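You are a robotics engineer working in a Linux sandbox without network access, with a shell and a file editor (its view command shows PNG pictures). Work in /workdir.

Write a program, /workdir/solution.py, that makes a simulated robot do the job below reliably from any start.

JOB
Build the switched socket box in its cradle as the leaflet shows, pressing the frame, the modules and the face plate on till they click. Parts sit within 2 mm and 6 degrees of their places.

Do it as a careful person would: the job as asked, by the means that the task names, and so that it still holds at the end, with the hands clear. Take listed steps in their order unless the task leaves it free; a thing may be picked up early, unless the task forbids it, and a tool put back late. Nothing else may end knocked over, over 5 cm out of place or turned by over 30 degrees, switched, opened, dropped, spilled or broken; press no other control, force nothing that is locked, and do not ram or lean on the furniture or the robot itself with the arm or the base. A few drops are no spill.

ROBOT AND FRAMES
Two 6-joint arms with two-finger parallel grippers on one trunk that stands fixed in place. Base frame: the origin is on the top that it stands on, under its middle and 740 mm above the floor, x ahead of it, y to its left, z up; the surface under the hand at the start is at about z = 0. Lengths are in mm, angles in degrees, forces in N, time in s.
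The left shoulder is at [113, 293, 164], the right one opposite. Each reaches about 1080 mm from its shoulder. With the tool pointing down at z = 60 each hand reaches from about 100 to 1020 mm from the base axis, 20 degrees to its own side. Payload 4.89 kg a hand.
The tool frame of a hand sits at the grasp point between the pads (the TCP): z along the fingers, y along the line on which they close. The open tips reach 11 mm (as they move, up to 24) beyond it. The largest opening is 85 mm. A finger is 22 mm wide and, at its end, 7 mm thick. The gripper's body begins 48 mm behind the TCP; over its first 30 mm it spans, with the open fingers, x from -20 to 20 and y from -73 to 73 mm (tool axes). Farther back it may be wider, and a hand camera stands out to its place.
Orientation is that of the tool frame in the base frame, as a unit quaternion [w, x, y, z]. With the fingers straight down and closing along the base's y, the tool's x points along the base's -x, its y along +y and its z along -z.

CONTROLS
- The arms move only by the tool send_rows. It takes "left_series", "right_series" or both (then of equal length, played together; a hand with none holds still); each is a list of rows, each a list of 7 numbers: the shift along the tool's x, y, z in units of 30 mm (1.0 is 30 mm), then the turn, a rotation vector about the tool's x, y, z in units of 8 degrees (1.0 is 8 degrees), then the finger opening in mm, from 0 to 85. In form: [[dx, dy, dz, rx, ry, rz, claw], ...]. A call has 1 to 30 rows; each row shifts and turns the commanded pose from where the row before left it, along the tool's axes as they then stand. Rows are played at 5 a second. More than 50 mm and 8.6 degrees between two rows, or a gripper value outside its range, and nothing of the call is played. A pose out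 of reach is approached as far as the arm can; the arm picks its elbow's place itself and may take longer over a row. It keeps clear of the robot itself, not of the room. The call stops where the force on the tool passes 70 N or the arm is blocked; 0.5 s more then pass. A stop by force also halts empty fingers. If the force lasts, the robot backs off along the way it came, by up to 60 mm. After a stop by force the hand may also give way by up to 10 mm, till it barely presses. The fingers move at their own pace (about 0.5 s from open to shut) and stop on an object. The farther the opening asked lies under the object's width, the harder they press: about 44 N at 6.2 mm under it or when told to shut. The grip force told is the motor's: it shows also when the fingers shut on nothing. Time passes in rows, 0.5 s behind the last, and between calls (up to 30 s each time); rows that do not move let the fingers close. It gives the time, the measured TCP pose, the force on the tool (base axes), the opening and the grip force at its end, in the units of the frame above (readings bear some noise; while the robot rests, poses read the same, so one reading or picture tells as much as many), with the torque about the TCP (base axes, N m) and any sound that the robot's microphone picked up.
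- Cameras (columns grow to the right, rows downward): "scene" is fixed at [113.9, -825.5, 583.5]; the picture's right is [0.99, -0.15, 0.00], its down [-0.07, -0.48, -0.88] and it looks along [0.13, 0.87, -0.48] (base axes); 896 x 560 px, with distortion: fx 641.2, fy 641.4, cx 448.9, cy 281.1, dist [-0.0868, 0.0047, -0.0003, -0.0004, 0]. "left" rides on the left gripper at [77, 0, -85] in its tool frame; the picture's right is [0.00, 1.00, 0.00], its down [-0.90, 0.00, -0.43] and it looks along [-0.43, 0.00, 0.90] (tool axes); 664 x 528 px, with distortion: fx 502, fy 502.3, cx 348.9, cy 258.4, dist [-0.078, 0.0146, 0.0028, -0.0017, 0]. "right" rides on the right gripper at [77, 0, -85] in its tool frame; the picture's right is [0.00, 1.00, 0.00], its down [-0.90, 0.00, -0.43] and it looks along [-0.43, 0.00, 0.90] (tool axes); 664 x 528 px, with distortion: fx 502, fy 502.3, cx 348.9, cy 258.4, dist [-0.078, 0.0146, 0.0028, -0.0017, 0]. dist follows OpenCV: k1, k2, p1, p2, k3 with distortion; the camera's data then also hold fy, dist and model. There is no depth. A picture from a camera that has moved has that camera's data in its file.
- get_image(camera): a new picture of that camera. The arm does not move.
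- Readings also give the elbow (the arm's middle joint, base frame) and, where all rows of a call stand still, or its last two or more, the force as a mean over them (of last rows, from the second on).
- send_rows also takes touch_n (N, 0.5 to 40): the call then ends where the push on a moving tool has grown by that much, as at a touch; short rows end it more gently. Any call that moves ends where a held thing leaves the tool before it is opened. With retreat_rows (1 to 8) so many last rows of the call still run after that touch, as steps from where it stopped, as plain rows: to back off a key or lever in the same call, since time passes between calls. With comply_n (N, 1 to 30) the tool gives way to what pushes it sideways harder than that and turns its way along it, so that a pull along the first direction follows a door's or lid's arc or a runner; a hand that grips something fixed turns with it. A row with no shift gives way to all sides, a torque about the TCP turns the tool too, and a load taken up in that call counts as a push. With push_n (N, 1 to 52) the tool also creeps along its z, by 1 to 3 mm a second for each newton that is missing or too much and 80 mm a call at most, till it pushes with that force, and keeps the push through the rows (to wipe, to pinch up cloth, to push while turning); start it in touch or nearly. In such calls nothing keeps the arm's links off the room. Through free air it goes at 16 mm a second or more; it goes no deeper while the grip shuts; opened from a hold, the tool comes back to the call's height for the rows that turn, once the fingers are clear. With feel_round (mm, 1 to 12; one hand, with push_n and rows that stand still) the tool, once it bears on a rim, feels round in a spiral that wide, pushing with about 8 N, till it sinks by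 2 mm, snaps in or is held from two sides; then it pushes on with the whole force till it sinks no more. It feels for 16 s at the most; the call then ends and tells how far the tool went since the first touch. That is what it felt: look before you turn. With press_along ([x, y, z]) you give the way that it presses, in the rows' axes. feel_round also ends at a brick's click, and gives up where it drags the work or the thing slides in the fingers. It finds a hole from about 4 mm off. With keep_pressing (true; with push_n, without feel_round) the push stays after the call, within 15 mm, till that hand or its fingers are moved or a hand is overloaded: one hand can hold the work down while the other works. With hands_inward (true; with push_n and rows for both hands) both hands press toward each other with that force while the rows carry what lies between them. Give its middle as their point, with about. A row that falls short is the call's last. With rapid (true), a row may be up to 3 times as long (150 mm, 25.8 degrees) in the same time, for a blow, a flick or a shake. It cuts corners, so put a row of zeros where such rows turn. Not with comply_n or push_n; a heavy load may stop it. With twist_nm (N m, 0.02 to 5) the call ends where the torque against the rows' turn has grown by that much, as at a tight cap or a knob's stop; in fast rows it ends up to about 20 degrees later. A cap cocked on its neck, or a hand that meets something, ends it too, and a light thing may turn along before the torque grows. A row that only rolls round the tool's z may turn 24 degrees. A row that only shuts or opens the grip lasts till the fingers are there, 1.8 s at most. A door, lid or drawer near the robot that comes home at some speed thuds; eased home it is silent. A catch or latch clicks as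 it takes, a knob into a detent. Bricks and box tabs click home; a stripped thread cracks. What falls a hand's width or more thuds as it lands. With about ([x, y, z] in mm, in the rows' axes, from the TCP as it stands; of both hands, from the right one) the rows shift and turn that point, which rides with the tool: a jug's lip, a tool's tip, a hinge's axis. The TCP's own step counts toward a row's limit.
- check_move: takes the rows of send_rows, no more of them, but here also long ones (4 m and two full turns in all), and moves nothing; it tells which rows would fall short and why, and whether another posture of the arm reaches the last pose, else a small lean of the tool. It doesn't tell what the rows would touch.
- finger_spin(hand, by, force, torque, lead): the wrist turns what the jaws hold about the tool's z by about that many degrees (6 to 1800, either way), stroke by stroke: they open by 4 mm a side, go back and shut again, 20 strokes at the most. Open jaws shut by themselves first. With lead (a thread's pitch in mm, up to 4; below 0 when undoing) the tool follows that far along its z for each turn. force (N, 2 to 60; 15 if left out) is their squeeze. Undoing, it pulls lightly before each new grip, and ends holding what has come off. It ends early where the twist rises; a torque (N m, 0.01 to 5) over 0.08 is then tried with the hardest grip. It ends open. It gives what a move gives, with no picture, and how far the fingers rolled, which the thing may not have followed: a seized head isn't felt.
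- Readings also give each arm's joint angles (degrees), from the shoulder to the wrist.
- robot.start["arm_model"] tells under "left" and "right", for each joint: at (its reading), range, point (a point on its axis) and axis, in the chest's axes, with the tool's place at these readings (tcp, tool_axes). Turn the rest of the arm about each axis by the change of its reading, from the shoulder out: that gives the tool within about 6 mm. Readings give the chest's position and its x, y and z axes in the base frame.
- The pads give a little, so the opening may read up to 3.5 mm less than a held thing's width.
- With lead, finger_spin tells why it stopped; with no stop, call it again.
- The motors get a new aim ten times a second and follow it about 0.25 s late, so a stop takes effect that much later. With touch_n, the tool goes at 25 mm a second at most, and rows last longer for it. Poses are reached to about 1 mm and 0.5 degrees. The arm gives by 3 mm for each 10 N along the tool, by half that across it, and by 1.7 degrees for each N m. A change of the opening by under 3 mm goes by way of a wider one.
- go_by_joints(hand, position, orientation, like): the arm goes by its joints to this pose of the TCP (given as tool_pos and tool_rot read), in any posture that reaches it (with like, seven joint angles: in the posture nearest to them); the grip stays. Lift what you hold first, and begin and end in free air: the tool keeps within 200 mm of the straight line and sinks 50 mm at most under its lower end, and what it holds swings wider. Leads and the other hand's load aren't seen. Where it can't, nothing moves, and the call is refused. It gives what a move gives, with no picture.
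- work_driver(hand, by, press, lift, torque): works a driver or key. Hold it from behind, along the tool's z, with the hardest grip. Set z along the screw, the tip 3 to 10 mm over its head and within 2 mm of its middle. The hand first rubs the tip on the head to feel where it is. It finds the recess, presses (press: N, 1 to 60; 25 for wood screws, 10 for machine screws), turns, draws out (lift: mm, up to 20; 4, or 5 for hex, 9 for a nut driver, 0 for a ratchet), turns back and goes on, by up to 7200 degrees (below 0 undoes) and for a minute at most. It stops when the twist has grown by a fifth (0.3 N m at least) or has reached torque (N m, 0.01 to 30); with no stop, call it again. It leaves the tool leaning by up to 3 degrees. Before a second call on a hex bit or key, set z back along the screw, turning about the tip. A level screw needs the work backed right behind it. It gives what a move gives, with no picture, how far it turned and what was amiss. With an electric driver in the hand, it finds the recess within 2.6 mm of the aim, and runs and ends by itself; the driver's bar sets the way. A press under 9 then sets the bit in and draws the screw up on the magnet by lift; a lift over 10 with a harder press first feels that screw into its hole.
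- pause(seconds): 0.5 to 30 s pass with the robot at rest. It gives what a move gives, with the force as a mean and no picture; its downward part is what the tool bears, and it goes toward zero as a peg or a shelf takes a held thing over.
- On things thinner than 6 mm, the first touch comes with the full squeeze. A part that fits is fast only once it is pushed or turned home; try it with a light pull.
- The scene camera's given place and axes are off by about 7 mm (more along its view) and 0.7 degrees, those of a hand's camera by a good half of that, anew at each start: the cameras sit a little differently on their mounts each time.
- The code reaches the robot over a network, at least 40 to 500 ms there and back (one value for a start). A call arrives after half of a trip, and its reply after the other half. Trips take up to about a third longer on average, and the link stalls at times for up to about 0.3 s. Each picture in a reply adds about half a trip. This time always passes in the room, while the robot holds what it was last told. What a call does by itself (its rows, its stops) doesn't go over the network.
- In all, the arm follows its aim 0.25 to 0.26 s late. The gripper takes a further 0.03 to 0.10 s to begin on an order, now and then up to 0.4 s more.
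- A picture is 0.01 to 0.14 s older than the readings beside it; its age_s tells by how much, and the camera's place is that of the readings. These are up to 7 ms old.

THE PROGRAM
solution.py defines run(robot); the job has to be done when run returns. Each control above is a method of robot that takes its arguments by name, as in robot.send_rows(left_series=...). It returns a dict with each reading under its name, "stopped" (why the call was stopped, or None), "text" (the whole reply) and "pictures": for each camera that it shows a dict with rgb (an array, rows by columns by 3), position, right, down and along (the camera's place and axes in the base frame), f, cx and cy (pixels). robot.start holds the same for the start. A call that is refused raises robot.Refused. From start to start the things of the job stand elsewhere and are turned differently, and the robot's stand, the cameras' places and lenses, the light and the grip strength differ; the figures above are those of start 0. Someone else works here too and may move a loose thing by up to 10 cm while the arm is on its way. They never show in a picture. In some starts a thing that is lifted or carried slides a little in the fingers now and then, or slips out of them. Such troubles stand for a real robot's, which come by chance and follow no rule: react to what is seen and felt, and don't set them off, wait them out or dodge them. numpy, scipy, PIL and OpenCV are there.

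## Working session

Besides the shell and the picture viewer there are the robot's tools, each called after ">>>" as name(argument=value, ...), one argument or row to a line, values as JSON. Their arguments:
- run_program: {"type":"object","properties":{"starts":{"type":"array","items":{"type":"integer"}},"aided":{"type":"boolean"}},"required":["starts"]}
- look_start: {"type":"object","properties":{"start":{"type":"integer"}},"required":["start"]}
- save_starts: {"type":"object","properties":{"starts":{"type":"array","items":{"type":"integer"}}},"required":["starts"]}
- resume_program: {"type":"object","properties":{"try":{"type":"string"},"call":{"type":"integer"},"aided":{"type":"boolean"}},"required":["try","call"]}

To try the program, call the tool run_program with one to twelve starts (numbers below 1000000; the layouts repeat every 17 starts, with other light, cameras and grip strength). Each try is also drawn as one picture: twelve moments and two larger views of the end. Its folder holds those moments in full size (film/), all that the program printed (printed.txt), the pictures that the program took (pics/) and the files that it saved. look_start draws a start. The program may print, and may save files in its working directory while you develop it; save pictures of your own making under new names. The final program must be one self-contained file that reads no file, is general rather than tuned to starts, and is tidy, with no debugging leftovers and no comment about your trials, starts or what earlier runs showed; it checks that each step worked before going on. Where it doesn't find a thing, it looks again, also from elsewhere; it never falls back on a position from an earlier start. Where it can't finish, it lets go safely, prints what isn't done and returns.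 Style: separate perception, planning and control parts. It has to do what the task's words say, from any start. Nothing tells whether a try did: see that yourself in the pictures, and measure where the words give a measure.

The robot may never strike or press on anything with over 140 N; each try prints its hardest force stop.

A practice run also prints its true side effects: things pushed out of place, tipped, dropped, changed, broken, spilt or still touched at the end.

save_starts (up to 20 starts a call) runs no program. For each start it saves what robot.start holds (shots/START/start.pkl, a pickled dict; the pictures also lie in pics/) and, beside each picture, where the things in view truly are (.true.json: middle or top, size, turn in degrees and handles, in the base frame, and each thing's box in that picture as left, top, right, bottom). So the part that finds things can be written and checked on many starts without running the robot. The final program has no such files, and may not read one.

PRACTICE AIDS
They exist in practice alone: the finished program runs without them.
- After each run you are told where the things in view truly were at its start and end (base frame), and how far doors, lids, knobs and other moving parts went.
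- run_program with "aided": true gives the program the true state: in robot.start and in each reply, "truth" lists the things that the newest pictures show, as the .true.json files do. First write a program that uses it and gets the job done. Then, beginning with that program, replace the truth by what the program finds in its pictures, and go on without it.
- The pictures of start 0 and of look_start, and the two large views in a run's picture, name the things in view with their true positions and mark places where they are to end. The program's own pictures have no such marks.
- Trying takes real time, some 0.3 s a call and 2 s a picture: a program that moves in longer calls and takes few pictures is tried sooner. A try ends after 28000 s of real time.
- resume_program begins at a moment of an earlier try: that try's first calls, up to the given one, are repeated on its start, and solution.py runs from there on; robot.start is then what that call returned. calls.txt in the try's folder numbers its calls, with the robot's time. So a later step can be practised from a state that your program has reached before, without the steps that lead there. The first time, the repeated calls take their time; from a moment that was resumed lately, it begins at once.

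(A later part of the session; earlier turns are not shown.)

>>> run_program(
  starts=[18,21,23,26,28,29,32,33,44],
  aided=true,
)

```text
start 18: the program ran to its end; ended at 124 s after 65 calls; force stops 0; side effects: none; picture: runs/009_start18/film.png
truly, at the start (base frame, mm): green terminal block middle [281.0, 332.0, 8.0], turned -19.0 degrees; black cord entry middle [159.0, 228.0, 4.0], turned 95.0 degrees; black cord entry middle [289.0, -41.0, 18.0], turned -141.0 degrees; grey mounting frame middle [305.0, 215.0, 23.0], turned -90.0 degrees; outlet module middle [379.0, 73.0, 23.0], turned 68.0 degrees; red switch module middle [384.0, -294.0, 15.0], turned 93.0 degrees; outlet module middle [368.0, -36.0, 23.0], turned -177.0 degrees; face plate middle [343.0, -173.0, 17.0], turned -68.0 degrees; blue lead plug middle [493.0, -430.0, 8.0], turned 179.0 degrees; blue connector middle [490.0, -470.0, 7.0], turned 180.0 degrees; socket leaflet middle [537.0, -38.0, 133.0], turned -90.0 degrees; green lead plug middle [473.0, -510.0, 8.0], turned 180.0 degrees; green connector middle [470.0, -550.0, 7.0], turned 169.0 degrees; blue lead middle [337.0, -450.0, 3.0]; black lead plug middle [533.0, -615.0, 8.0], turned 180.0 degrees; socket work board middle [280.0, 25.0, 10.0], turned -90.0 degrees
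truly, at the end (base frame, mm): green terminal block middle [281.0, 332.0, 8.0], turned -19.0 degrees; black cord entry middle [159.0, 228.0, 4.0], turned 95.0 degrees; black cord entry middle [289.0, -41.0, 18.0], turned -141.0 degrees; grey mounting frame middle [305.0, 215.0, 23.0], turned -90.0 degrees; outlet module middle [379.0, 73.0, 23.0], turned 68.0 degrees; red switch module middle [384.0, -294.0, 15.0], turned 93.0 degrees; outlet module middle [368.0, -36.0, 23.0], turned -177.0 degrees; face plate middle [343.0, -173.0, 17.0], turned -68.0 degrees; socket work board middle [280.0, 25.0, 10.0], turned -90.0 degrees; socket back shell middle [235.0, 25.0, 27.0], turned -90.0 degrees; socket leaflet middle [537.0, -38.0, 133.0], turned -90.0 degrees; red connector middle [490.0, 480.0, 7.0], turned -179.0 degrees; red lead middle [337.0, 501.0, 3.0]
park True 0.0 15.4
survey failed right 260
no route right [ -51. -880.  380.]
park False 0.0 111.2
survey failed left 0
survey failed left 170
survey failed left 260
calib failed left -90 25
calib failed left -90 45
calib failed left 0 25
calib failed left 0 0
calib failed left -170 25
calib failed left 70 25
no route left [266. -42.  87.]
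no route left [267. -46.  87.]
no route left [267. -36.  87.]
no route left [266. -43.  87.]
no route left [267. -47.  87.]
views left black cord entry [289. -41.  18.] 0
views left outlet module [368. -36.  23.] 0
views left red switch module [ 384. -294.   15.] 0
no route left [ 179. -305.   84.]
views left red switch module [ 194. -322.   15.] 0
views left face plate [ 343. -173.   17.] 0

start 21: the program ran to its end; ended at 168 s after 92 calls; force stops 0; side effects: none; picture: runs/009_start21/film.png
truly, at the start (base frame, mm): green terminal block middle [131.0, -157.0, 8.0], turned -93.0 degrees; black cord entry middle [307.0, 348.0, 9.0], turned 134.0 degrees; black cord entry middle [187.0, -45.0, 9.0], turned -67.0 degrees; grey mounting frame middle [355.0, 215.0, 23.0], turned -90.0 degrees; outlet module middle [119.0, 90.0, 14.0], turned 27.0 degrees; red switch module middle [468.0, 52.0, 10.0], turned -52.0 degrees; red switch module middle [426.0, 9.0, 24.0], turned 178.0 degrees; outlet module middle [360.0, 55.0, 23.0], turned -74.0 degrees; face plate middle [383.0, -136.0, 17.0], turned 45.0 degrees; blue lead plug middle [543.0, -430.0, 8.0], turned 179.0 degrees; blue connector middle [540.0, -470.0, 7.0], turned 180.0 degrees; green lead plug middle [523.0, -510.0, 8.0], turned 180.0 degrees; socket leaflet middle [605.0, 7.0, 133.0], turned -90.0 degrees; green connector middle [520.0, -550.0, 7.0], turned 169.0 degrees; blue lead middle [387.0, -450.0, 3.0]; black lead plug middle [583.0, -615.0, 8.0], turned 180.0 degrees
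truly, at the end (base frame, mm): green terminal block middle [131.0, -157.0, 8.0], turned -93.0 degrees; black cord entry middle [307.0, 348.0, 9.0], turned 134.0 degrees; black cord entry middle [187.0, -45.0, 9.0], turned -67.0 degrees; grey mounting frame middle [355.0, 215.0, 23.0], turned -90.0 degrees; outlet module middle [119.0, 90.0, 14.0], turned 27.0 degrees; red switch module middle [468.0, 52.0, 10.0], turned -52.0 degrees; red switch module middle [426.0, 9.0, 24.0], turned 178.0 degrees; outlet module middle [360.0, 55.0, 23.0], turned -74.0 degrees; face plate middle [383.0, -136.0, 17.0], turned 45.0 degrees; socket back shell middle [285.0, 25.0, 27.0], turned -90.0 degrees; socket leaflet middle [605.0, 7.0, 133.0], turned -90.0 degrees; socket work board middle [330.0, 25.0, 10.0], turned -90.0 degrees; red connector middle [540.0, 480.0, 7.0], turned -179.0 degrees
park True 0.0 14.8
survey failed right 260
no route right [ -51. -880.  379.]
park False 0.0 117.2
survey failed left 170
survey failed left 260
no route left [285.  33. 123.]
calib failed left -90 25
calib failed left 0 0
calib failed left -170 25
calib failed left 70 25
views left red switch module [426.   9.  24.] 0
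views left face plate [ 383. -136.   17.] 0

start 23: the program ran to its end; ended at 207 s after 123 calls; force stops 0; side effects: none; picture: runs/009_start23/film.png
truly, at the start (base frame, mm): green terminal block middle [412.0, 64.0, 17.0], turned -35.0 degrees; black cord entry middle [389.0, -225.0, 18.0], turned 46.0 degrees; black cord entry middle [337.0, -205.0, 18.0], turned 179.0 degrees; grey mounting frame middle [355.0, 65.0, 23.0], turned -90.0 degrees; outlet module middle [278.0, 22.0, 23.0], turned 17.0 degrees; red switch module middle [144.0, -339.0, 15.0], turned -144.0 degrees; red switch module middle [466.0, -234.0, 10.0], turned 159.0 degrees; outlet module middle [202.0, -307.0, 14.0], turned -87.0 degrees; face plate middle [380.0, -419.0, 15.0], turned 73.0 degrees; socket leaflet middle [593.0, -59.0, 133.0], turned -92.0 degrees; socket work board middle [330.0, -125.0, 10.0], turned -90.0 degrees; socket back shell middle [285.0, -125.0, 27.0], turned -90.0 degrees; blue lead plug middle [543.0, -580.0, 8.0], turned 179.0 degrees; blue connector middle [540.0, -620.0, 7.0], turned 180.0 degrees; blue lead middle [387.0, -600.0, 3.0]; green lead plug middle [523.0, -660.0, 8.0], turned 180.0 degrees
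truly, at the end (base frame, mm): grey mounting frame middle [355.0, 65.0, 23.0], turned -90.0 degrees; outlet module middle [278.0, 22.0, 23.0], turned 17.0 degrees; red switch module middle [144.0, -339.0, 15.0], turned -144.0 degrees; red switch module middle [466.0, -234.0, 10.0], turned 159.0 degrees; outlet module middle [202.0, -307.0, 14.0], turned -87.0 degrees; face plate middle [380.0, -419.0, 15.0], turned 73.0 degrees; blue lead middle [387.0, -600.0, 3.0]; blue lead plug middle [543.0, -580.0, 8.0], turned 179.0 degrees; blue connector middle [540.0, -620.0, 7.0], turned 180.0 degrees; green lead middle [367.0, -680.0, 3.0]; green lead plug middle [523.0, -660.0, 8.0], turned 180.0 degrees; socket work board middle [330.0, -125.0, 10.0], turned -90.0 degrees; socket back shell middle [285.0, -125.0, 27.0], turned -90.0 degrees; green connector middle [520.0, -700.0, 7.0], turned 169.0 degrees; folded blue t-shirt middle [107.0, -870.0, 31.0], turned -89.0 degrees; black lead middle [427.0, -785.0, 3.0]
park True 0.0 16.1
survey failed right 260
park True 0.0 103.8
survey failed left 260

start 26: the program ran to its end; ended at 254 s after 124 calls; force stops 0; side effects: none; picture: runs/009_start26/film.png
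truly, at the start (base frame, mm): green terminal block middle [202.0, -134.0, 8.0], turned 159.0 degrees; black cord entry middle [332.0, 287.0, 9.0], turned 133.0 degrees; grey mounting frame middle [355.0, 165.0, 23.0], turned -90.0 degrees; red switch module middle [345.0, -341.0, 15.0], turned -175.0 degrees; red switch module middle [240.0, -338.0, 15.0], turned -31.0 degrees; outlet module middle [189.0, -274.0, 14.0], turned 161.0 degrees; face plate middle [400.0, -241.0, 17.0], turned -152.0 degrees; socket leaflet middle [605.0, 37.0, 133.0], turned -88.0 degrees; blue lead plug middle [543.0, -480.0, 8.0], turned 179.0 degrees; blue connector middle [540.0, -520.0, 7.0], turned 180.0 degrees; green lead plug middle [523.0, -560.0, 8.0], turned 180.0 degrees; green connector middle [520.0, -600.0, 7.0], turned 169.0 degrees; blue lead middle [387.0, -500.0, 3.0]; black lead plug middle [583.0, -665.0, 8.0], turned 180.0 degrees; socket work board middle [330.0, -25.0, 10.0], turned -90.0 degrees
truly, at the end (base frame, mm): green terminal block middle [202.0, -134.0, 8.0], turned 159.0 degrees; black cord entry middle [407.0, 49.0, 18.0], turned 15.0 degrees; black cord entry middle [332.0, 287.0, 9.0], turned 133.0 degrees; grey mounting frame middle [355.0, 165.0, 23.0], turned -90.0 degrees; outlet module middle [192.0, 185.0, 10.0], turned 136.0 degrees; red switch module middle [345.0, -341.0, 15.0], turned -175.0 degrees; red switch module middle [240.0, -338.0, 15.0], turned -31.0 degrees; outlet module middle [189.0, -274.0, 14.0], turned 161.0 degrees; face plate middle [400.0, -241.0, 17.0], turned -152.0 degrees; socket work board middle [330.0, -25.0, 10.0], turned -90.0 degrees; socket back shell middle [285.0, -25.0, 27.0], turned -90.0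 degrees; blue lead middle [387.0, -500.0, 3.0]; blue lead plug middle [543.0, -480.0, 8.0], turned 179.0 degrees; blue connector middle [540.0, -520.0, 7.0], turned 180.0 degrees; socket leaflet middle [613.0, 33.0, 133.0], turned -86.0 degrees; green lead plug middle [523.0, -560.0, 8.0], turned 180.0 degrees
park True 0.0 16.7
survey failed right 260
park True 0.0 129.2
survey failed left 260

start 28: the program ran to its end; ended at 94 s after 60 calls; force stops 0; side effects: none; picture: runs/009_start28/film.png
truly, at the start (base frame, mm): green terminal block middle [394.0, 13.0, 13.0], turned -130.0 degrees; black cord entry middle [143.0, 53.0, 9.0], turned -144.0 degrees; black cord entry middle [320.0, 20.0, 18.0], turned 109.0 degrees; grey mounting frame middle [305.0, 215.0, 23.0], turned -90.0 degrees; red switch module middle [373.0, 79.0, 24.0], turned -103.0 degrees; red switch module middle [270.0, -275.0, 15.0], turned 91.0 degrees; outlet module middle [300.0, 91.0, 23.0], turned -14.0 degrees; face plate middle [337.0, -131.0, 17.0], turned 78.0 degrees; socket leaflet middle [552.0, -41.0, 133.0], turned -86.0 degrees; blue lead plug middle [493.0, -430.0, 8.0], turned 179.0 degrees; blue connector middle [490.0, -470.0, 7.0], turned 180.0 degrees; green lead plug middle [473.0, -510.0, 8.0], turned 180.0 degrees; blue lead middle [337.0, -450.0, 3.0]; green connector middle [470.0, -550.0, 7.0], turned 169.0 degrees; green lead middle [317.0, -530.0, 3.0]; socket work board middle [280.0, 25.0, 10.0], turned -90.0 degrees
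truly, at the end (base frame, mm): green terminal block middle [394.0, 13.0, 13.0], turned -130.0 degrees; black cord entry middle [143.0, 53.0, 9.0], turned -144.0 degrees; black cord entry middle [320.0, 20.0, 18.0], turned 109.0 degrees; grey mounting frame middle [305.0, 215.0, 23.0], turned -90.0 degrees; outlet module middle [139.0, -86.0, 10.0], turned -14.0 degrees; red switch module middle [373.0, 79.0, 24.0], turned -103.0 degrees; red switch module middle [270.0, -275.0, 15.0], turned 91.0 degrees; outlet module middle [300.0, 91.0, 23.0], turned -14.0 degrees; face plate middle [337.0, -131.0, 17.0], turned 78.0 degrees; socket work board middle [280.0, 25.0, 10.0], turned -90.0 degrees; socket back shell middle [235.0, 25.0, 27.0], turned -90.0 degrees; socket leaflet middle [552.0, -41.0, 133.0], turned -86.0 degrees; red lead middle [337.0, 501.0, 3.0]
park True 0.0 14.8
survey failed right 260
no route right [ -51. -880.  380.]
park False 0.0 93.8
survey failed left -170
survey failed left 0
survey failed left 170
survey failed left 260
calib failed left -90 25
calib failed left -90 45
calib failed left 0 25
calib failed left 0 0
calib failed left -170 25
calib failed left 70 25
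views left green terminal block [394.  13.  13.] 0
views left black cord entry [320.  20.  18.] 0
views left red switch module [ 270. -275.   15.] 0
no route left [127. -67.  79.]
no route left [129. -66.  79.]
no route left [128. -66.  79.]
no route left [125. -68.  79.]
no route left [123. -69.  79.]
no route left [124. -69.  79.]
no route left [132. -65.  79.]
no route left [123. -70.  79.]
no route left [132. -64.  79.]
views left outlet module [139. -86.  10.] 0
views left face plate [ 337. -131.   17.] 0

start 29: the program ran to its end; ended at 189 s after 117 calls; force stops 0; side effects: none; picture: runs/009_start29/film.png
truly, at the start (base frame, mm): green terminal block middle [136.0, -18.0, 8.0], turned 122.0 degrees; black cord entry middle [363.0, 46.0, 18.0], turned 94.0 degrees; black cord entry middle [292.0, 193.0, 18.0], turned -11.0 degrees; grey mounting frame middle [305.0, 115.0, 23.0], turned -90.0 degrees; outlet module middle [225.0, 19.0, 23.0], turned -142.0 degrees; red switch module middle [142.0, -241.0, 10.0], turned 179.0 degrees; red switch module middle [312.0, -97.0, 24.0], turned 119.0 degrees; outlet module middle [419.0, -65.0, 10.0], turned 25.0 degrees; face plate middle [290.0, -322.0, 17.0], turned 93.0 degrees; socket leaflet middle [555.0, -83.0, 133.0], turned -94.0 degrees; blue lead plug middle [493.0, -530.0, 8.0], turned 179.0 degrees; blue connector middle [490.0, -570.0, 7.0], turned 180.0 degrees; green lead plug middle [473.0, -610.0, 8.0], turned 180.0 degrees; black lead plug middle [533.0, -715.0, 8.0], turned 180.0 degrees; red connector middle [490.0, 380.0, 7.0], turned -179.0 degrees; black connector middle [530.0, -755.0, 7.0], turned 169.0 degrees
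truly, at the end (base frame, mm): green terminal block middle [136.0, -18.0, 8.0], turned 122.0 degrees; black cord entry middle [363.0, 46.0, 18.0], turned 94.0 degrees; grey mounting frame middle [305.0, 115.0, 23.0], turned -90.0 degrees; outlet module middle [225.0, 19.0, 23.0], turned -142.0 degrees; red switch module middle [142.0, -241.0, 10.0], turned 179.0 degrees; red switch module middle [312.0, -97.0, 24.0], turned 119.0 degrees; outlet module middle [419.0, -65.0, 10.0], turned 25.0 degrees; face plate middle [290.0, -322.0, 17.0], turned 93.0 degrees; socket back shell middle [235.0, -75.0, 27.0], turned -90.0 degrees; blue lead middle [337.0, -550.0, 3.0]; socket work board middle [280.0, -75.0, 10.0], turned -90.0 degrees; blue lead plug middle [493.0, -530.0, 8.0], turned 179.0 degrees; green lead middle [317.0, -630.0, 3.0]; blue connector middle [490.0, -570.0, 7.0], turned 180.0 degrees; socket leaflet middle [556.0, -84.0, 133.0], turned -93.0 degrees; green lead plug middle [473.0, -610.0, 8.0], turned 180.0 degrees
no route left [-51. 880. 379.]
park False 0.0 1.9
survey failed right 170
survey failed right 260
short right None [ -58.9 -876.5  377.1] [ -50.70230067 -879.67402474  379.47523985]
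park False 0.0 123.5
survey failed left 260

start 32: the program ran to its end; ended at 222 s after 121 calls; force stops 0; side effects: none; picture: runs/009_start32/film.png
truly, at the start (base frame, mm): green terminal block middle [247.0, 226.0, 17.0], turned -179.0 degrees; black cord entry middle [99.0, 132.0, 9.0], turned 87.0 degrees; black cord entry middle [376.0, 164.0, 18.0], turned -28.0 degrees; grey mounting frame middle [305.0, 215.0, 23.0], turned -90.0 degrees; outlet module middle [400.0, 41.0, 18.0], turned -104.0 degrees; red switch module middle [75.0, -127.0, 15.0], turned 47.0 degrees; red switch module middle [311.0, 55.0, 24.0], turned 95.0 degrees; outlet module middle [228.0, -367.0, 14.0], turned 60.0 degrees; face plate middle [374.0, -63.0, 17.0], turned -112.0 degrees; socket leaflet middle [564.0, 143.0, 133.0], turned -89.0 degrees; red connector middle [490.0, 480.0, 7.0], turned -179.0 degrees; red lead plug middle [493.0, 520.0, 8.0], turned -178.0 degrees; yellow connector middle [470.0, 555.0, 7.0], turned 172.0 degrees; yellow lead plug middle [473.0, 595.0, 8.0], turned 180.0 degrees; socket work board middle [280.0, 25.0, 10.0], turned -90.0 degrees; blue lead plug middle [493.0, -430.0, 8.0], turned 179.0 degrees
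truly, at the end (base frame, mm): green terminal block middle [247.0, 226.0, 17.0], turned -179.0 degrees; black cord entry middle [99.0, 132.0, 9.0], turned 87.0 degrees; black cord entry middle [376.0, 164.0, 18.0], turned -28.0 degrees; grey mounting frame middle [305.0, 215.0, 23.0], turned -90.0 degrees; outlet module middle [400.0, 41.0, 18.0], turned -104.0 degrees; red switch module middle [75.0, -127.0, 15.0], turned 47.0 degrees; red switch module middle [311.0, 55.0, 24.0], turned 95.0 degrees; outlet module middle [228.0, -367.0, 14.0], turned 60.0 degrees; face plate middle [374.0, -63.0, 17.0], turned -112.0 degrees; socket work board middle [280.0, 25.0, 10.0], turned -90.0 degrees; socket back shell middle [235.0, 25.0, 27.0], turned -90.0 degrees; socket leaflet middle [564.0, 143.0, 133.0], turned -89.0 degrees; folded blue t-shirt middle [57.0, -720.0, 31.0], turned -89.0 degrees; blue lead plug middle [493.0, -430.0, 8.0], turned 179.0 degrees; blue lead middle [337.0, -450.0, 3.0]; folded blue t-shirt middle [60.0, -716.0, 10.0], turned -91.0 degrees
park True 0.0 8.8
survey failed right 260
park True 0.0 132.0
survey failed left 260

start 33: the program ran to its end; ended at 95 s after 52 calls; force stops 0; side effects: none; picture: runs/009_start33/film.png
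truly, at the start (base frame, mm): green terminal block middle [137.0, -214.0, 8.0], turned -160.0 degrees; black cord entry middle [282.0, 154.0, 18.0], turned 158.0 degrees; black cord entry middle [139.0, -130.0, 9.0], turned -4.0 degrees; grey mounting frame middle [305.0, 65.0, 23.0], turned -90.0 degrees; outlet module middle [372.0, -220.0, 23.0], turned -65.0 degrees; red switch module middle [329.0, -46.0, 24.0], turned -26.0 degrees; red switch module middle [339.0, -141.0, 24.0], turned -112.0 degrees; outlet module middle [404.0, -142.0, 14.0], turned -151.0 degrees; face plate middle [346.0, -408.0, 16.0], turned -59.0 degrees; socket leaflet middle [564.0, -126.0, 133.0], turned -91.0 degrees; blue lead middle [337.0, -600.0, 3.0]; blue lead plug middle [493.0, -580.0, 8.0], turned 179.0 degrees; blue connector middle [490.0, -620.0, 7.0], turned 180.0 degrees; green lead plug middle [473.0, -660.0, 8.0], turned 180.0 degrees; green lead middle [317.0, -680.0, 3.0]; green connector middle [470.0, -700.0, 7.0], turned 169.0 degrees
truly, at the end (base frame, mm): green terminal block middle [137.0, -214.0, 8.0], turned -160.0 degrees; black cord entry middle [139.0, -130.0, 9.0], turned -4.0 degrees; grey mounting frame middle [305.0, 65.0, 23.0], turned -90.0 degrees; outlet module middle [372.0, -220.0, 23.0], turned -65.0 degrees; red switch module middle [329.0, -46.0, 24.0], turned -26.0 degrees; red switch module middle [339.0, -141.0, 24.0], turned -112.0 degrees; outlet module middle [404.0, -142.0, 14.0], turned -151.0 degrees; face plate middle [346.0, -408.0, 16.0], turned -59.0 degrees; socket work board middle [280.0, -125.0, 10.0], turned -90.0 degrees; socket leaflet middle [567.0, -126.0, 133.0], turned -91.0 degrees; socket back shell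 middle [235.0, -125.0, 27.0], turned -90.0 degrees
no route left [-51. 880. 379.]
park False 0.0 2.1
survey failed right 170
survey failed right 260
no route right [ -51. -880.  380.]
park False 0.0 79.6
survey failed left -170
survey failed left 0
survey failed left 170
survey failed left 260
calib failed left -90 25
calib failed left -90 45
calib failed left 0 25
calib failed left 0 0
calib failed left -170 25
calib failed left 70 25
no route left [ 133. -192.   77.]
no route left [ 116. -205.   77.]
no route left [ 121. -198.   77.]
no route left [ 115. -208.   77.]
no route left [ 133. -192.   77.]
no route left [ 116. -205.   77.]
no route left [ 124. -196.   77.]
no route left [ 134. -191.   77.]
views left green terminal block [ 137. -214.    8.] 0
no route left [ 127. -110.   78.]
no route left [ 131. -109.   78.]
no route left [ 145. -108.   78.]
no route left [ 149. -109.   78.]
no route left [ 121. -116.   78.]
no route left [ 117. -137.   78.]
no route left [ 131. -109.   78.]
no route left [ 121. -116.   78.]
views left black cord entry [ 139. -130.    9.] 0
no route left [ 394. -216.   92.]
no route left [ 395. -219.   92.]
no route left [ 395. -217.   92.]
no route left [ 395. -220.   92.]
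views left outlet module [ 372. -220.   23.] 0
views left outlet module [ 404. -142.   14.] 1
views left red switch module [ 339. -141.   24.] 0
views left face plate [ 346. -408.   16.] 0

start 44: the program ran to its end; ended at 132 s after 75 calls; force stops 0; side effects: none; picture: runs/009_start44/film.png
truly, at the start (base frame, mm): green terminal block middle [354.0, 94.0, 7.0], turned -110.0 degrees; black cord entry middle [21.0, -112.0, 9.0], turned 152.0 degrees; black cord entry middle [122.0, 305.0, 9.0], turned -123.0 degrees; grey mounting frame middle [255.0, 165.0, 23.0], turned -90.0 degrees; outlet module middle [0.0, -220.0, 14.0], turned 94.0 degrees; red switch module middle [131.0, 94.0, 24.0], turned -161.0 degrees; red switch module middle [296.0, 19.0, 24.0], turned 170.0 degrees; outlet module middle [327.0, -162.0, 23.0], turned 89.0 degrees; face plate middle [299.0, -243.0, 17.0], turned 28.0 degrees; socket leaflet middle [511.0, -18.0, 133.0], turned -91.0 degrees; blue lead plug middle [443.0, -480.0, 8.0], turned 179.0 degrees; blue connector middle [440.0, -520.0, 7.0], turned 180.0 degrees; red connector middle [440.0, 430.0, 7.0], turned -179.0 degrees; green lead plug middle [423.0, -560.0, 8.0], turned 180.0 degrees; red lead plug middle [443.0, 470.0, 8.0], turned -178.0 degrees; blue lead middle [287.0, -500.0, 3.0]
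truly, at the end (base frame, mm): green terminal block middle [354.0, 94.0, 7.0], turned -110.0 degrees; black cord entry middle [21.0, -112.0, 9.0], turned 152.0 degrees; black cord entry middle [122.0, 305.0, 9.0], turned -123.0 degrees; grey mounting frame middle [255.0, 165.0, 23.0], turned -90.0 degrees; outlet module middle [0.0, -220.0, 14.0], turned 94.0 degrees; red switch module middle [190.0, 94.0, 24.0], turned -129.0 degrees; red switch module middle [296.0, 19.0, 24.0], turned 169.0 degrees; outlet module middle [327.0, -162.0, 23.0], turned 89.0 degrees; face plate middle [299.0, -243.0, 17.0], turned 28.0 degrees; socket work board middle [230.0, -25.0, 10.0], turned -90.0 degrees; socket back shell middle [185.0, -25.0, 27.0], turned -90.0 degrees; socket leaflet middle [511.0, -18.0, 133.0], turned -91.0 degrees; red lead middle [287.0, 451.0, 3.0]; red connector middle [440.0, 430.0, 7.0], turned -179.0 degrees; yellow lead middle [267.0, 525.0, 3.0]
park True 0.0 14.4
survey failed right 260
no route right [ -51. -880.  379.]
park False 0.0 112.4
survey failed left -170
survey failed left 0
survey failed left 170
survey failed left 260
calib failed left -90 25
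calib failed left -90 45
calib failed left 0 25
calib failed left 0 0
calib failed left -170 25
calib failed left 70 25
views left black cord entry [  21. -112.    9.] 0
views left outlet module [   0. -220.   14.] 0
views left outlet module [ 327. -162.   23.] 0
views left face plate [ 299. -243.   17.] 0
```

```bash
cd /workdir/runs; tail -n 20 009*/printed.txt | grep -v "^$"
```

```text
==> 009_start18/printed.txt <==
survey failed left 0
survey failed left 170
survey failed left 260
calib failed left -90 25
calib failed left -90 45
calib failed left 0 25
calib failed left 0 0
calib failed left -170 25
calib failed left 70 25
no route left [266. -42.  87.]
no route left [267. -46.  87.]
no route left [267. -36.  87.]
no route left [266. -43.  87.]
no route left [267. -47.  87.]
views left black cord entry [289. -41.  18.] 0
views left outlet module [368. -36.  23.] 0
views left red switch module [ 384. -294.   15.] 0
no route left [ 179. -305.   84.]
views left red switch module [ 194. -322.   15.] 0
views left face plate [ 343. -173.   17.] 0
==> 009_start21/printed.txt <==
park True 0.0 14.8
survey failed right 260
no route right [ -51. -880.  379.]
park False 0.0 117.2
survey failed left 170
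survey failed left 260
no route left [285.  33. 123.]
calib failed left -90 25
calib failed left 0 0
calib failed left -170 25
calib failed left 70 25
views left red switch module [426.   9.  24.] 0
views left face plate [ 383. -136.   17.] 0
==> 009_start23/printed.txt <==
park True 0.0 16.1
survey failed right 260
park True 0.0 103.8
survey failed left 260
==> 009_start26/printed.txt <==
park True 0.0 16.7
survey failed right 260
park True 0.0 129.2
survey failed left 260
==> 009_start28/printed.txt <==
calib failed left -90 25
calib failed left -90 45
calib failed left 0 25
calib failed left 0 0
calib failed left -170 25
calib failed left 70 25
views left green terminal block [394.  13.  13.] 0
views left black cord entry [320.  20.  18.] 0
views left red switch module [ 270. -275.   15.] 0
no route left [127. -67.  79.]
no route left [129. -66.  79.]
no route left [128. -66.  79.]
no route left [125. -68.  79.]
no route left [123. -69.  79.]
no route left [124. -69.  79.]
no route left [132. -65.  79.]
no route left [123. -70.  79.]
no route left [132. -64.  79.]
views left outlet module [139. -86.  10.] 0
views left face plate [ 337. -131.   17.] 0
==> 009_start29/printed.txt <==
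no route left [-51. 880. 379.]
park False 0.0 1.9
survey failed right 170
survey failed right 260
short right None [ -58.9 -876.5  377.1] [ -50.70230067 -879.67402474  379.47523985]
park False 0.0 123.5
survey failed left 260
==> 009_start32/printed.txt <==
park True 0.0 8.8
survey failed right 260
park True 0.0 132.0
survey failed left 260
==> 009_start33/printed.txt <==
no route left [ 124. -196.   77.]
no route left [ 134. -191.   77.]
views left green terminal block [ 137. -214.    8.] 0
no route left [ 127. -110.   78.]
no route left [ 131. -109.   78.]
no route left [ 145. -108.   78.]
no route left [ 149. -109.   78.]
no route left [ 121. -116.   78.]
no route left [ 117. -137.   78.]
no route left [ 131. -109.   78.]
no route left [ 121. -116.   78.]
views left black cord entry [ 139. -130.    9.] 0
no route left [ 394. -216.   92.]
no route left [ 395. -219.   92.]
no route left [ 395. -217.   92.]
no route left [ 395. -220.   92.]
views left outlet module [ 372. -220.   23.] 0
views left outlet module [ 404. -142.   14.] 1
views left red switch module [ 339. -141.   24.] 0
views left face plate [ 346. -408.   16.] 0
==> 009_start44/printed.txt <==
park True 0.0 14.4
survey failed right 260
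no route right [ -51. -880.  379.]
park False 0.0 112.4
survey failed left -170
survey failed left 0
survey failed left 170
survey failed left 260
calib failed left -90 25
calib failed left -90 45
calib failed left 0 25
calib failed left 0 0
calib failed left -170 25
calib failed left 70 25
views left black cord entry [  21. -112.    9.] 0
views left outlet module [   0. -220.   14.] 0
views left outlet module [ 327. -162.   23.] 0
views left face plate [ 299. -243.   17.] 0
```

```bash
cd /workdir; ls; ls dev dev/src; cat dev/src/00_head.py dev/src/30_kin.py
```

```text
dev
pics
runs
shots
solution.py
start0
dev:
base0.py
cal0.npy
cal0.py
geo0.py
mont.py
probe.py
src
stub.py
t1.py
t2.py
t3.py
t4.py
t5.py
tk.py

dev/src:
00_head.py
30_kin.py
40_control.py
"""Builds the switched socket box in its cradle, step by step as the leaflet shows.

Parts of the program: frames and shapes, perception, planning, control, the job.
Lengths are in mm and angles in degrees; a pose is a 4 x 4 matrix in the robot's base frame.
"""
import itertools
from dataclasses import dataclass, field
from functools import lru_cache

import cv2
import numpy as np
from scipy.spatial import ConvexHull
from scipy.spatial.distance import cdist
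from scipy.spatial.transform import Rotation

# ======================================================================================
# Frames
# ======================================================================================

UP = np.array([0.0, 0.0, 1.0])


def pose(rotation=None, position=(0.0, 0.0, 0.0)):
    matrix = np.eye(4)
    if rotation is not None:
        matrix[:3, :3] = rotation
    matrix[:3, 3] = position
    return matrix


def shift(x=0.0, y=0.0, z=0.0):
    return pose(None, (x, y, z))


def turn(axis, degrees):
    """A turn about "x", "y" or "z"."""
    cos, sin = np.cos(np.radians(degrees)), np.sin(np.radians(degrees))
    i, j = {"x": (1, 2), "y": (2, 0), "z": (0, 1)}[axis]
    matrix = np.eye(4)
    matrix[i, i], matrix[i, j], matrix[j, i], matrix[j, j] = cos, -sin, sin, cos
    return matrix


def twist(vector):
    """The pose of a shift (first three numbers) and a rotation vector in degrees (last three)."""
    return pose(cv2.Rodrigues(np.radians(np.asarray(vector[3:6], float)))[0], vector[:3])


def untwist(matrix):
    spin = (matrix[(2, 0, 1), (1, 2, 0)] - matrix[(1, 2, 0), (2, 0, 1)]) / 2
    sine, cosine = np.linalg.norm(spin), (np.trace(matrix[:3, :3]) - 1.0) / 2
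    if cosine < -0.9:
        return np.concatenate([matrix[:3, 3], Rotation.from_matrix(matrix[:3, :3]).as_rotvec(degrees=True)])
    return np.concatenate([matrix[:3, 3], spin * np.degrees(np.arctan2(sine, cosine)) / max(sine, 1e-12)])


def inverse(matrix):
    return pose(matrix[:3, :3].T, -matrix[:3, :3].T @ matrix[:3, 3])


def apply(matrix, points):
    return np.asarray(points, float) @ matrix[:3, :3].T + matrix[:3, 3]


def unit(vectors):
    return vectors / np.maximum(np.linalg.norm(vectors, axis=-1, keepdims=True), 1e-9)


def gap(first, second):
    """Distance and angle between two poses."""
    vector = untwist(inverse(first) @ second)
    return np.linalg.norm(vector[:3]), np.linalg.norm(vector[3:])


def blend(first, second, share):
    return first @ twist(untwist(inverse(first) @ second) * share)


def wrap(degrees):
    return (degrees + 180.0) % 360.0 - 180.0


def heading(vector):
    return np.degrees(np.arctan2(vector[1], vector[0]))


def angle_between(first, second):
    return np.degrees(np.arccos(np.clip(unit(first) @ unit(second), -1.0, 1.0)))


def swing(start, end):
    """The smallest rotation that takes one direction to another."""
    axis = unit(np.cross(start, end))
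    return twist(np.r_[0.0, 0.0, 0.0, axis * angle_between(start, end)])


def turned_in_place(matrix, rotation):
    return pose(rotation[:3, :3] @ matrix[:3, :3], matrix[:3, 3])


TOOL_DOWN = turn("y", 180.0)


# ======================================================================================
# Planning: the arms' reach and clearance
# ======================================================================================

CAMERA_IN_TOOL = pose(np.array([[0.0, 1.0, 0.0], [-0.903, 0.0, -0.4297], [-0.4297, 0.0, 0.903]]).T, (77.0, 0.0, -85.0))
CAMERA_LEAN = 25.45
PAD_HALF_WIDTH = 11.0
TRUNK = [((0.0, 0.0, 0.0), (0.0, 0.0, 50.0), 50.0),
         ((22.0, 0.0, 68.0), (-80.0, 0.0, 68.0), 35.0),
         ((0.0, 0.0, 50.0), (-200.0, 0.0, 1000.0), 30.0)]


def tip_depth(opening):
    """How far the finger tips reach beyond the tool's grasp point."""
    return float(np.interp(opening, (0, 10, 20, 30, 40, 50, 60, 70, 85), (24.1, 24.3, 24.0, 23.4, 22.4, 20.9, 18.8, 16.1, 10.5)))


def beads(capsules, spacing=30.0):
    """Spheres (x, y, z, radius) strung along capsules (start, end, radius)."""
    rows = []
    for start, end, radius in capsules:
        start, end = np.asarray(start, float), np.asarray(end, float)
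        shares = np.linspace(0.0, 1.0, int(np.linalg.norm(end - start) / spacing) + 2)[:, None]
        rows.append(np.c_[start + shares * (end - start), np.full(len(shares), radius)])
    return np.vstack(rows)


def sphere_gap(first, second):
    return float((cdist(first[:, :3], second[:, :3]) - first[:, 3:] - second[:, 3]).min())


def carried(frame, spheres):
    return np.c_[apply(frame, spheres[:, :3]), spheres[:, 3]]


@lru_cache(maxsize=None)
def finger_spheres(opening):
    """The two fingers in the tool frame."""
    rows = []
    for x, rise in itertools.product((-8.0, -4.0, 0.0, 4.0, 8.0), (3.0, 7.0, 11.0, 16.0, 22.0, 28.0, 34.0)):
        rows.append((x, 3.2, rise, 3.2))
    for x, rise in itertools.product((-4.0, 0.0, 4.0), (8.5, 13.0, 18.0, 24.0, 30.0)):
        rows.append((x, 10.0, rise, 4.0))
    for x in (-10.0, 0.0, 10.0):
        rows += [(x, 11.0, 44.0, 10.0), (x, 22.0, 54.0, 10.0)]
    finger = np.array(rows)
    finger[:, 1] += opening / 2
    finger[:, 2] = tip_depth(opening) - finger[:, 2]
    return np.vstack([finger, finger * (1, -1, 1, 1)])


HAND_SPHERES = beads([((0, -54, -62), (0, 54, -62), 21.0), ((0, 0, -95), (0, 0, -140), 42.0),
                      ((77, -6, -96), (77, 6, -96), 24.0), ((40, 0, -125), (85, 0, -108), 20.0),
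                      ((-55, 0, -110), (-55, 0, -125), 25.0)], 15.0)


def hand_spheres(tool, opening):
    return carried(tool, np.vstack([finger_spheres(opening), HAND_SPHERES]))


class Kinematics:
    """One six-joint arm with the elbow up and the wrist over the tool, worked out as if it were the right one."""

    LIMITS = np.array([[-165.0, 165.0], [-70.0, 100.0], [12.0, 155.0], [-60.0, 265.0], [25.0, 155.0], [-170.0, 170.0]])

    def __init__(self, model, chest):
        self.mirror = np.diag([1.0, -np.sign(model["point"][0][1]), 1.0, 1.0])
        points = apply(self.mirror, np.array(model["point"]) + chest)
        tcp = apply(self.mirror, np.array(model["tcp"]) + chest)
        self.base = points[0]
        across = unit(points[1] - self.base)
        self.shoulder_offset, self.elbow_offset, self.wrist_offset = ((points[i] - self.base) @ across for i in (1, 3, 6))
        self.upper_arm = np.linalg.norm(np.cross(points[3] - points[1], across))
        self.forearm = np.linalg.norm(points[4] - points[3])
        fingers = unit(tcp - points[6])
        self.wrist = np.linalg.norm(np.cross(points[6] - points[5], fingers))
        self.hand = (tcp - points[5]) @ fingers
        self.foot = apply(self.mirror, self.base)
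        side, inner = self.shoulder_offset, self.elbow_offset
        links = [((0, 0, 0, -self.base[2]), (0, 0, 0, 0), 78.0, 7),
                 ((0, 0, 0, 0), (0, 0, side + 15, 0), 68.0, 6),
                 ((0, 0, side, 0), (1, 0, side, 0), 52.0, 13),
                 ((1, 0, side + 15, 0), (1, 0, inner, 0), 62.0, 6),
                 ((1, 0, inner, 0), (2, 0, inner, 0), 44.0, 13),
                 ((2, 0, inner - 20, 0), (2, 0, self.wrist_offset, 0), 45.0, 6),
                 ((3, -self.wrist - 20, 0, 0), (3, 0, 0, 0), 45.0, 5),
                 ((3, 0, 0, 20), (3, 0, 0, -100), 45.0, 5)]
        ends = np.array([end for link in links for end in link[:2]], float)
        self.link_frames, self.link_ends = ends[:, 0].astype(int), np.c_[ends[:, 1:], np.ones(len(ends))]
        self.link_index = np.repeat(np.arange(len(links)), [link[3] for link in links])
        self.link_radii = np.array([link[2] for link in links])[self.link_index]
        shares = np.concatenate([np.linspace(0.0, 1.0, link[3]) for link in links])[:, None]
        picks = np.eye(len(ends))
        self.link_weights = (1.0 - shares) * picks[2 * self.link_index] + shares * picks[2 * self.link_index + 1]

    def joints(self, tool):
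        """The joint angles that reach a pose, or None."""
        tool = self.mirror @ tool @ self.mirror
        centre = tool[:3, 3] - self.hand * tool[:3, 2] - self.base
        radius = np.hypot(*centre[:2])
        if radius < self.wrist_offset + 20.0:
            return None
        pan = heading(centre) - np.degrees(np.arcsin(self.wrist_offset / radius))
        local = turn("z", -pan)[:3, :3]
        axes, centre = local @ tool[:3, :3], local @ centre
        link = unit(np.cross(axes[:, 2], (0.0, 1.0, 0.0)))
        out, _, high = centre - self.wrist * link
        cosine = (out ** 2 + high ** 2 - self.upper_arm ** 2 - self.forearm ** 2) / (2 * self.upper_arm * self.forearm)
        if abs(cosine) > 1.0:
            return None
        elbow = np.arccos(cosine)
        lift = np.arctan2(out, high) - np.arctan2(self.forearm * np.sin(elbow), self.upper_arm + self.forearm * cosine)
        pitch = np.arctan2(-link[2], link[0])
        angles = np.r_[pan, np.degrees([lift, elbow, lift + elbow - pitch, np.arccos(axes[1, 2]),
                                        np.arctan2(link @ axes[:, 1], -link @ axes[:, 0])])]
        inside = np.all(angles >= self.LIMITS[:, 0]) and np.all(angles <= self.LIMITS[:, 1])
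        return angles if inside else None

    def forward(self, angles):
        """The tool's pose and spheres along the links at these joint angles."""
        pan, lift, elbow, wrist, tilt, roll = angles
        base = shift(*self.base) @ turn("z", pan)
        upper = base @ turn("y", lift) @ shift(z=self.upper_arm)
        fore = upper @ turn("y", elbow) @ shift(z=self.forearm)
        centre = fore @ turn("y", -wrist) @ shift(self.wrist, self.wrist_offset) @ turn("x", 90.0 - tilt)
        tool = centre @ turn("z", -roll) @ TOOL_DOWN @ shift(z=self.hand)
        frames = self.mirror @ np.array([base, upper, fore, centre])
        ends = np.einsum("nij,nj->ni", frames[self.link_frames], self.link_ends)[:, :3]
        return self.mirror @ tool @ self.mirror, np.c_[self.link_weights @ ends, self.link_radii]


@dataclass
class Block:
    """A box that the hands must keep out of."""
    pose: np.ndarray
    half: np.ndarray
    owner: object = None


class Space:
    """What one arm has to keep clear of: the table, blocks on it, the trunk and the other arm."""

    def __init__(self, kinematics, blocks, robot_spheres):
        self.kinematics = kinematics
        self.blocks = blocks
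        self.robot_spheres = robot_spheres
        self.frames = np.array([inverse(block.pose) for block in blocks]).reshape(-1, 4, 4)
        self.halves = np.array([block.half for block in blocks]).reshape(-1, 3)

    def without(self, *owners):
        kept = [block for block in self.blocks if not any(block.owner is owner for owner in owners)]
        return Space(self.kinematics, kept, self.robot_spheres)

    def with_blocks(self, blocks):
        return Space(self.kinematics, self.blocks + list(blocks), self.robot_spheres)

    def room(self, spheres):
        """The least distance of spheres from the table and the blocks, up to 40 mm."""
        least = min((spheres[:, 2] - spheres[:, 3]).min(), 40.0)
        middle = spheres[:, :3].mean(axis=0)
        extent = (np.linalg.norm(spheres[:, :3] - middle, axis=1) + spheres[:, 3]).max()
        near = (np.abs(self.frames[:, :3, :3] @ middle + self.frames[:, :3, 3]) - self.halves).max(axis=1) < extent + 40.0
        if near.any():
            local = spheres[:, :3] @ self.frames[near, :3, :3].transpose(0, 2, 1) + self.frames[near, None, :3, 3]
            outside = np.abs(local) - self.halves[near, None]
            distances = np.linalg.norm(np.maximum(outside, 0.0), axis=2) + np.minimum(outside.max(axis=2), 0.0)
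            least = min(least, (distances - spheres[:, 3]).min())
        return float(least)

    def finger_room(self, tool, opening):
        return self.room(carried(tool, finger_spheres(opening)))

    def arm_room(self, tool):
        """The least distance of the hand's body and the arm's outer links from anything; below 0 if out of reach."""
        angles = self.kinematics.joints(tool)
        if angles is None:
            return -100.0
        links, index = self.kinematics.forward(angles)[1], self.kinematics.link_index
        hand = carried(tool, HAND_SPHERES)
        wrist = np.vstack([hand, links[index >= 5]])
        moving = np.vstack([hand, links[index >= 2]])
        return min(self.room(wrist), sphere_gap(moving, self.robot_spheres), sphere_gap(wrist, links[index < 3]))

    def allows(self, tool, opening, margin=6.0, load=None):
        """Whether the arm, the fingers and a load (spheres in the tool frame) keep a margin at a pose."""
        if self.arm_room(tool) < min(margin, 6.0) or self.finger_room(tool, opening) < margin:
            return False
        return load is None or self.room(carried(tool, load)) >= margin


def subdivide(waypoints, step, angle):
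    """The poses after the first, with more put in so that none lies farther than a step from the last."""
    path = []
    for start, end in zip(waypoints, waypoints[1:]):
        distance, turning = gap(start, end)
        count = int(np.ceil(max(distance / step, turning / angle) - 1e-6))
        path += [blend(start, end, (i + 1) / count) for i in range(count)]
    return path


def crossing(kinematics, start, end, around):
    """Poses from start to end, straight or around the arm's foot, turning the way that the joints allow."""
    first, last = kinematics.joints(start), kinematics.joints(end)
    if first is None or last is None:
        return None
    count = int(np.ceil(max(gap(start, end)[0] / 40.0, np.abs(last - first).max() / 7.0, 1.0)))
    ends = [tool[:3, 3] - kinematics.foot for tool in (start, end)]
    path = []
    for share in np.linspace(0.0, 1.0, count + 1):
        offset = ends[0] + share * (ends[1] - ends[0])
        if around:
            radius = np.interp(share, (0, 1), [np.hypot(*point[:2]) for point in ends])
            bearing = np.radians(np.interp(share, (0, 1), [heading(point) for point in ends]))
            offset[:2] = radius * np.cos(bearing), radius * np.sin(bearing)
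        path.append(pose(kinematics.forward(first + share * (last - first))[0][:3, :3], kinematics.foot + offset))
    return path


def routes(space, start, goal, opening, load=None, margin=8.0):
    """Free ways from start to goal, the lowest first: up, across and down."""
    near = 14.0
    for rise, around in itertools.product((0.0, 25.0, 50.0, 90.0, 150.0, 230.0), (False, True)):
        floor = min(start[2, 3], goal[2, 3]) + rise
        lifted = [shift(z=max(floor - tool[2, 3], 0.0)) @ tool for tool in (start, goal)]
        across = crossing(space.kinematics, *lifted, around)
        if across is None:
            continue
        path = [start] + across + [goal]
        stages = subdivide(path, 12.0 if floor < 140.0 else 40.0, 8.0)
        middle = [tool for tool in stages if min(gap(tool, start)[0], gap(tool, goal)[0]) > near]
        if all(space.allows(tool, opening, margin, load) for tool in middle[::3] + middle[1::3] + middle[2::3]):
            yield path


def viewpoint(target, distance, yaw, lean, mount=CAMERA_IN_TOOL):
    """The tool pose whose camera looks at a point, leaning from straight down toward the heading yaw."""
    camera = turn("z", yaw) @ turn("y", CAMERA_LEAN - lean) @ TOOL_DOWN @ mount
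    return pose(camera[:3, :3], np.asarray(target) - distance * camera[:3, 2]) @ inverse(mount)
```

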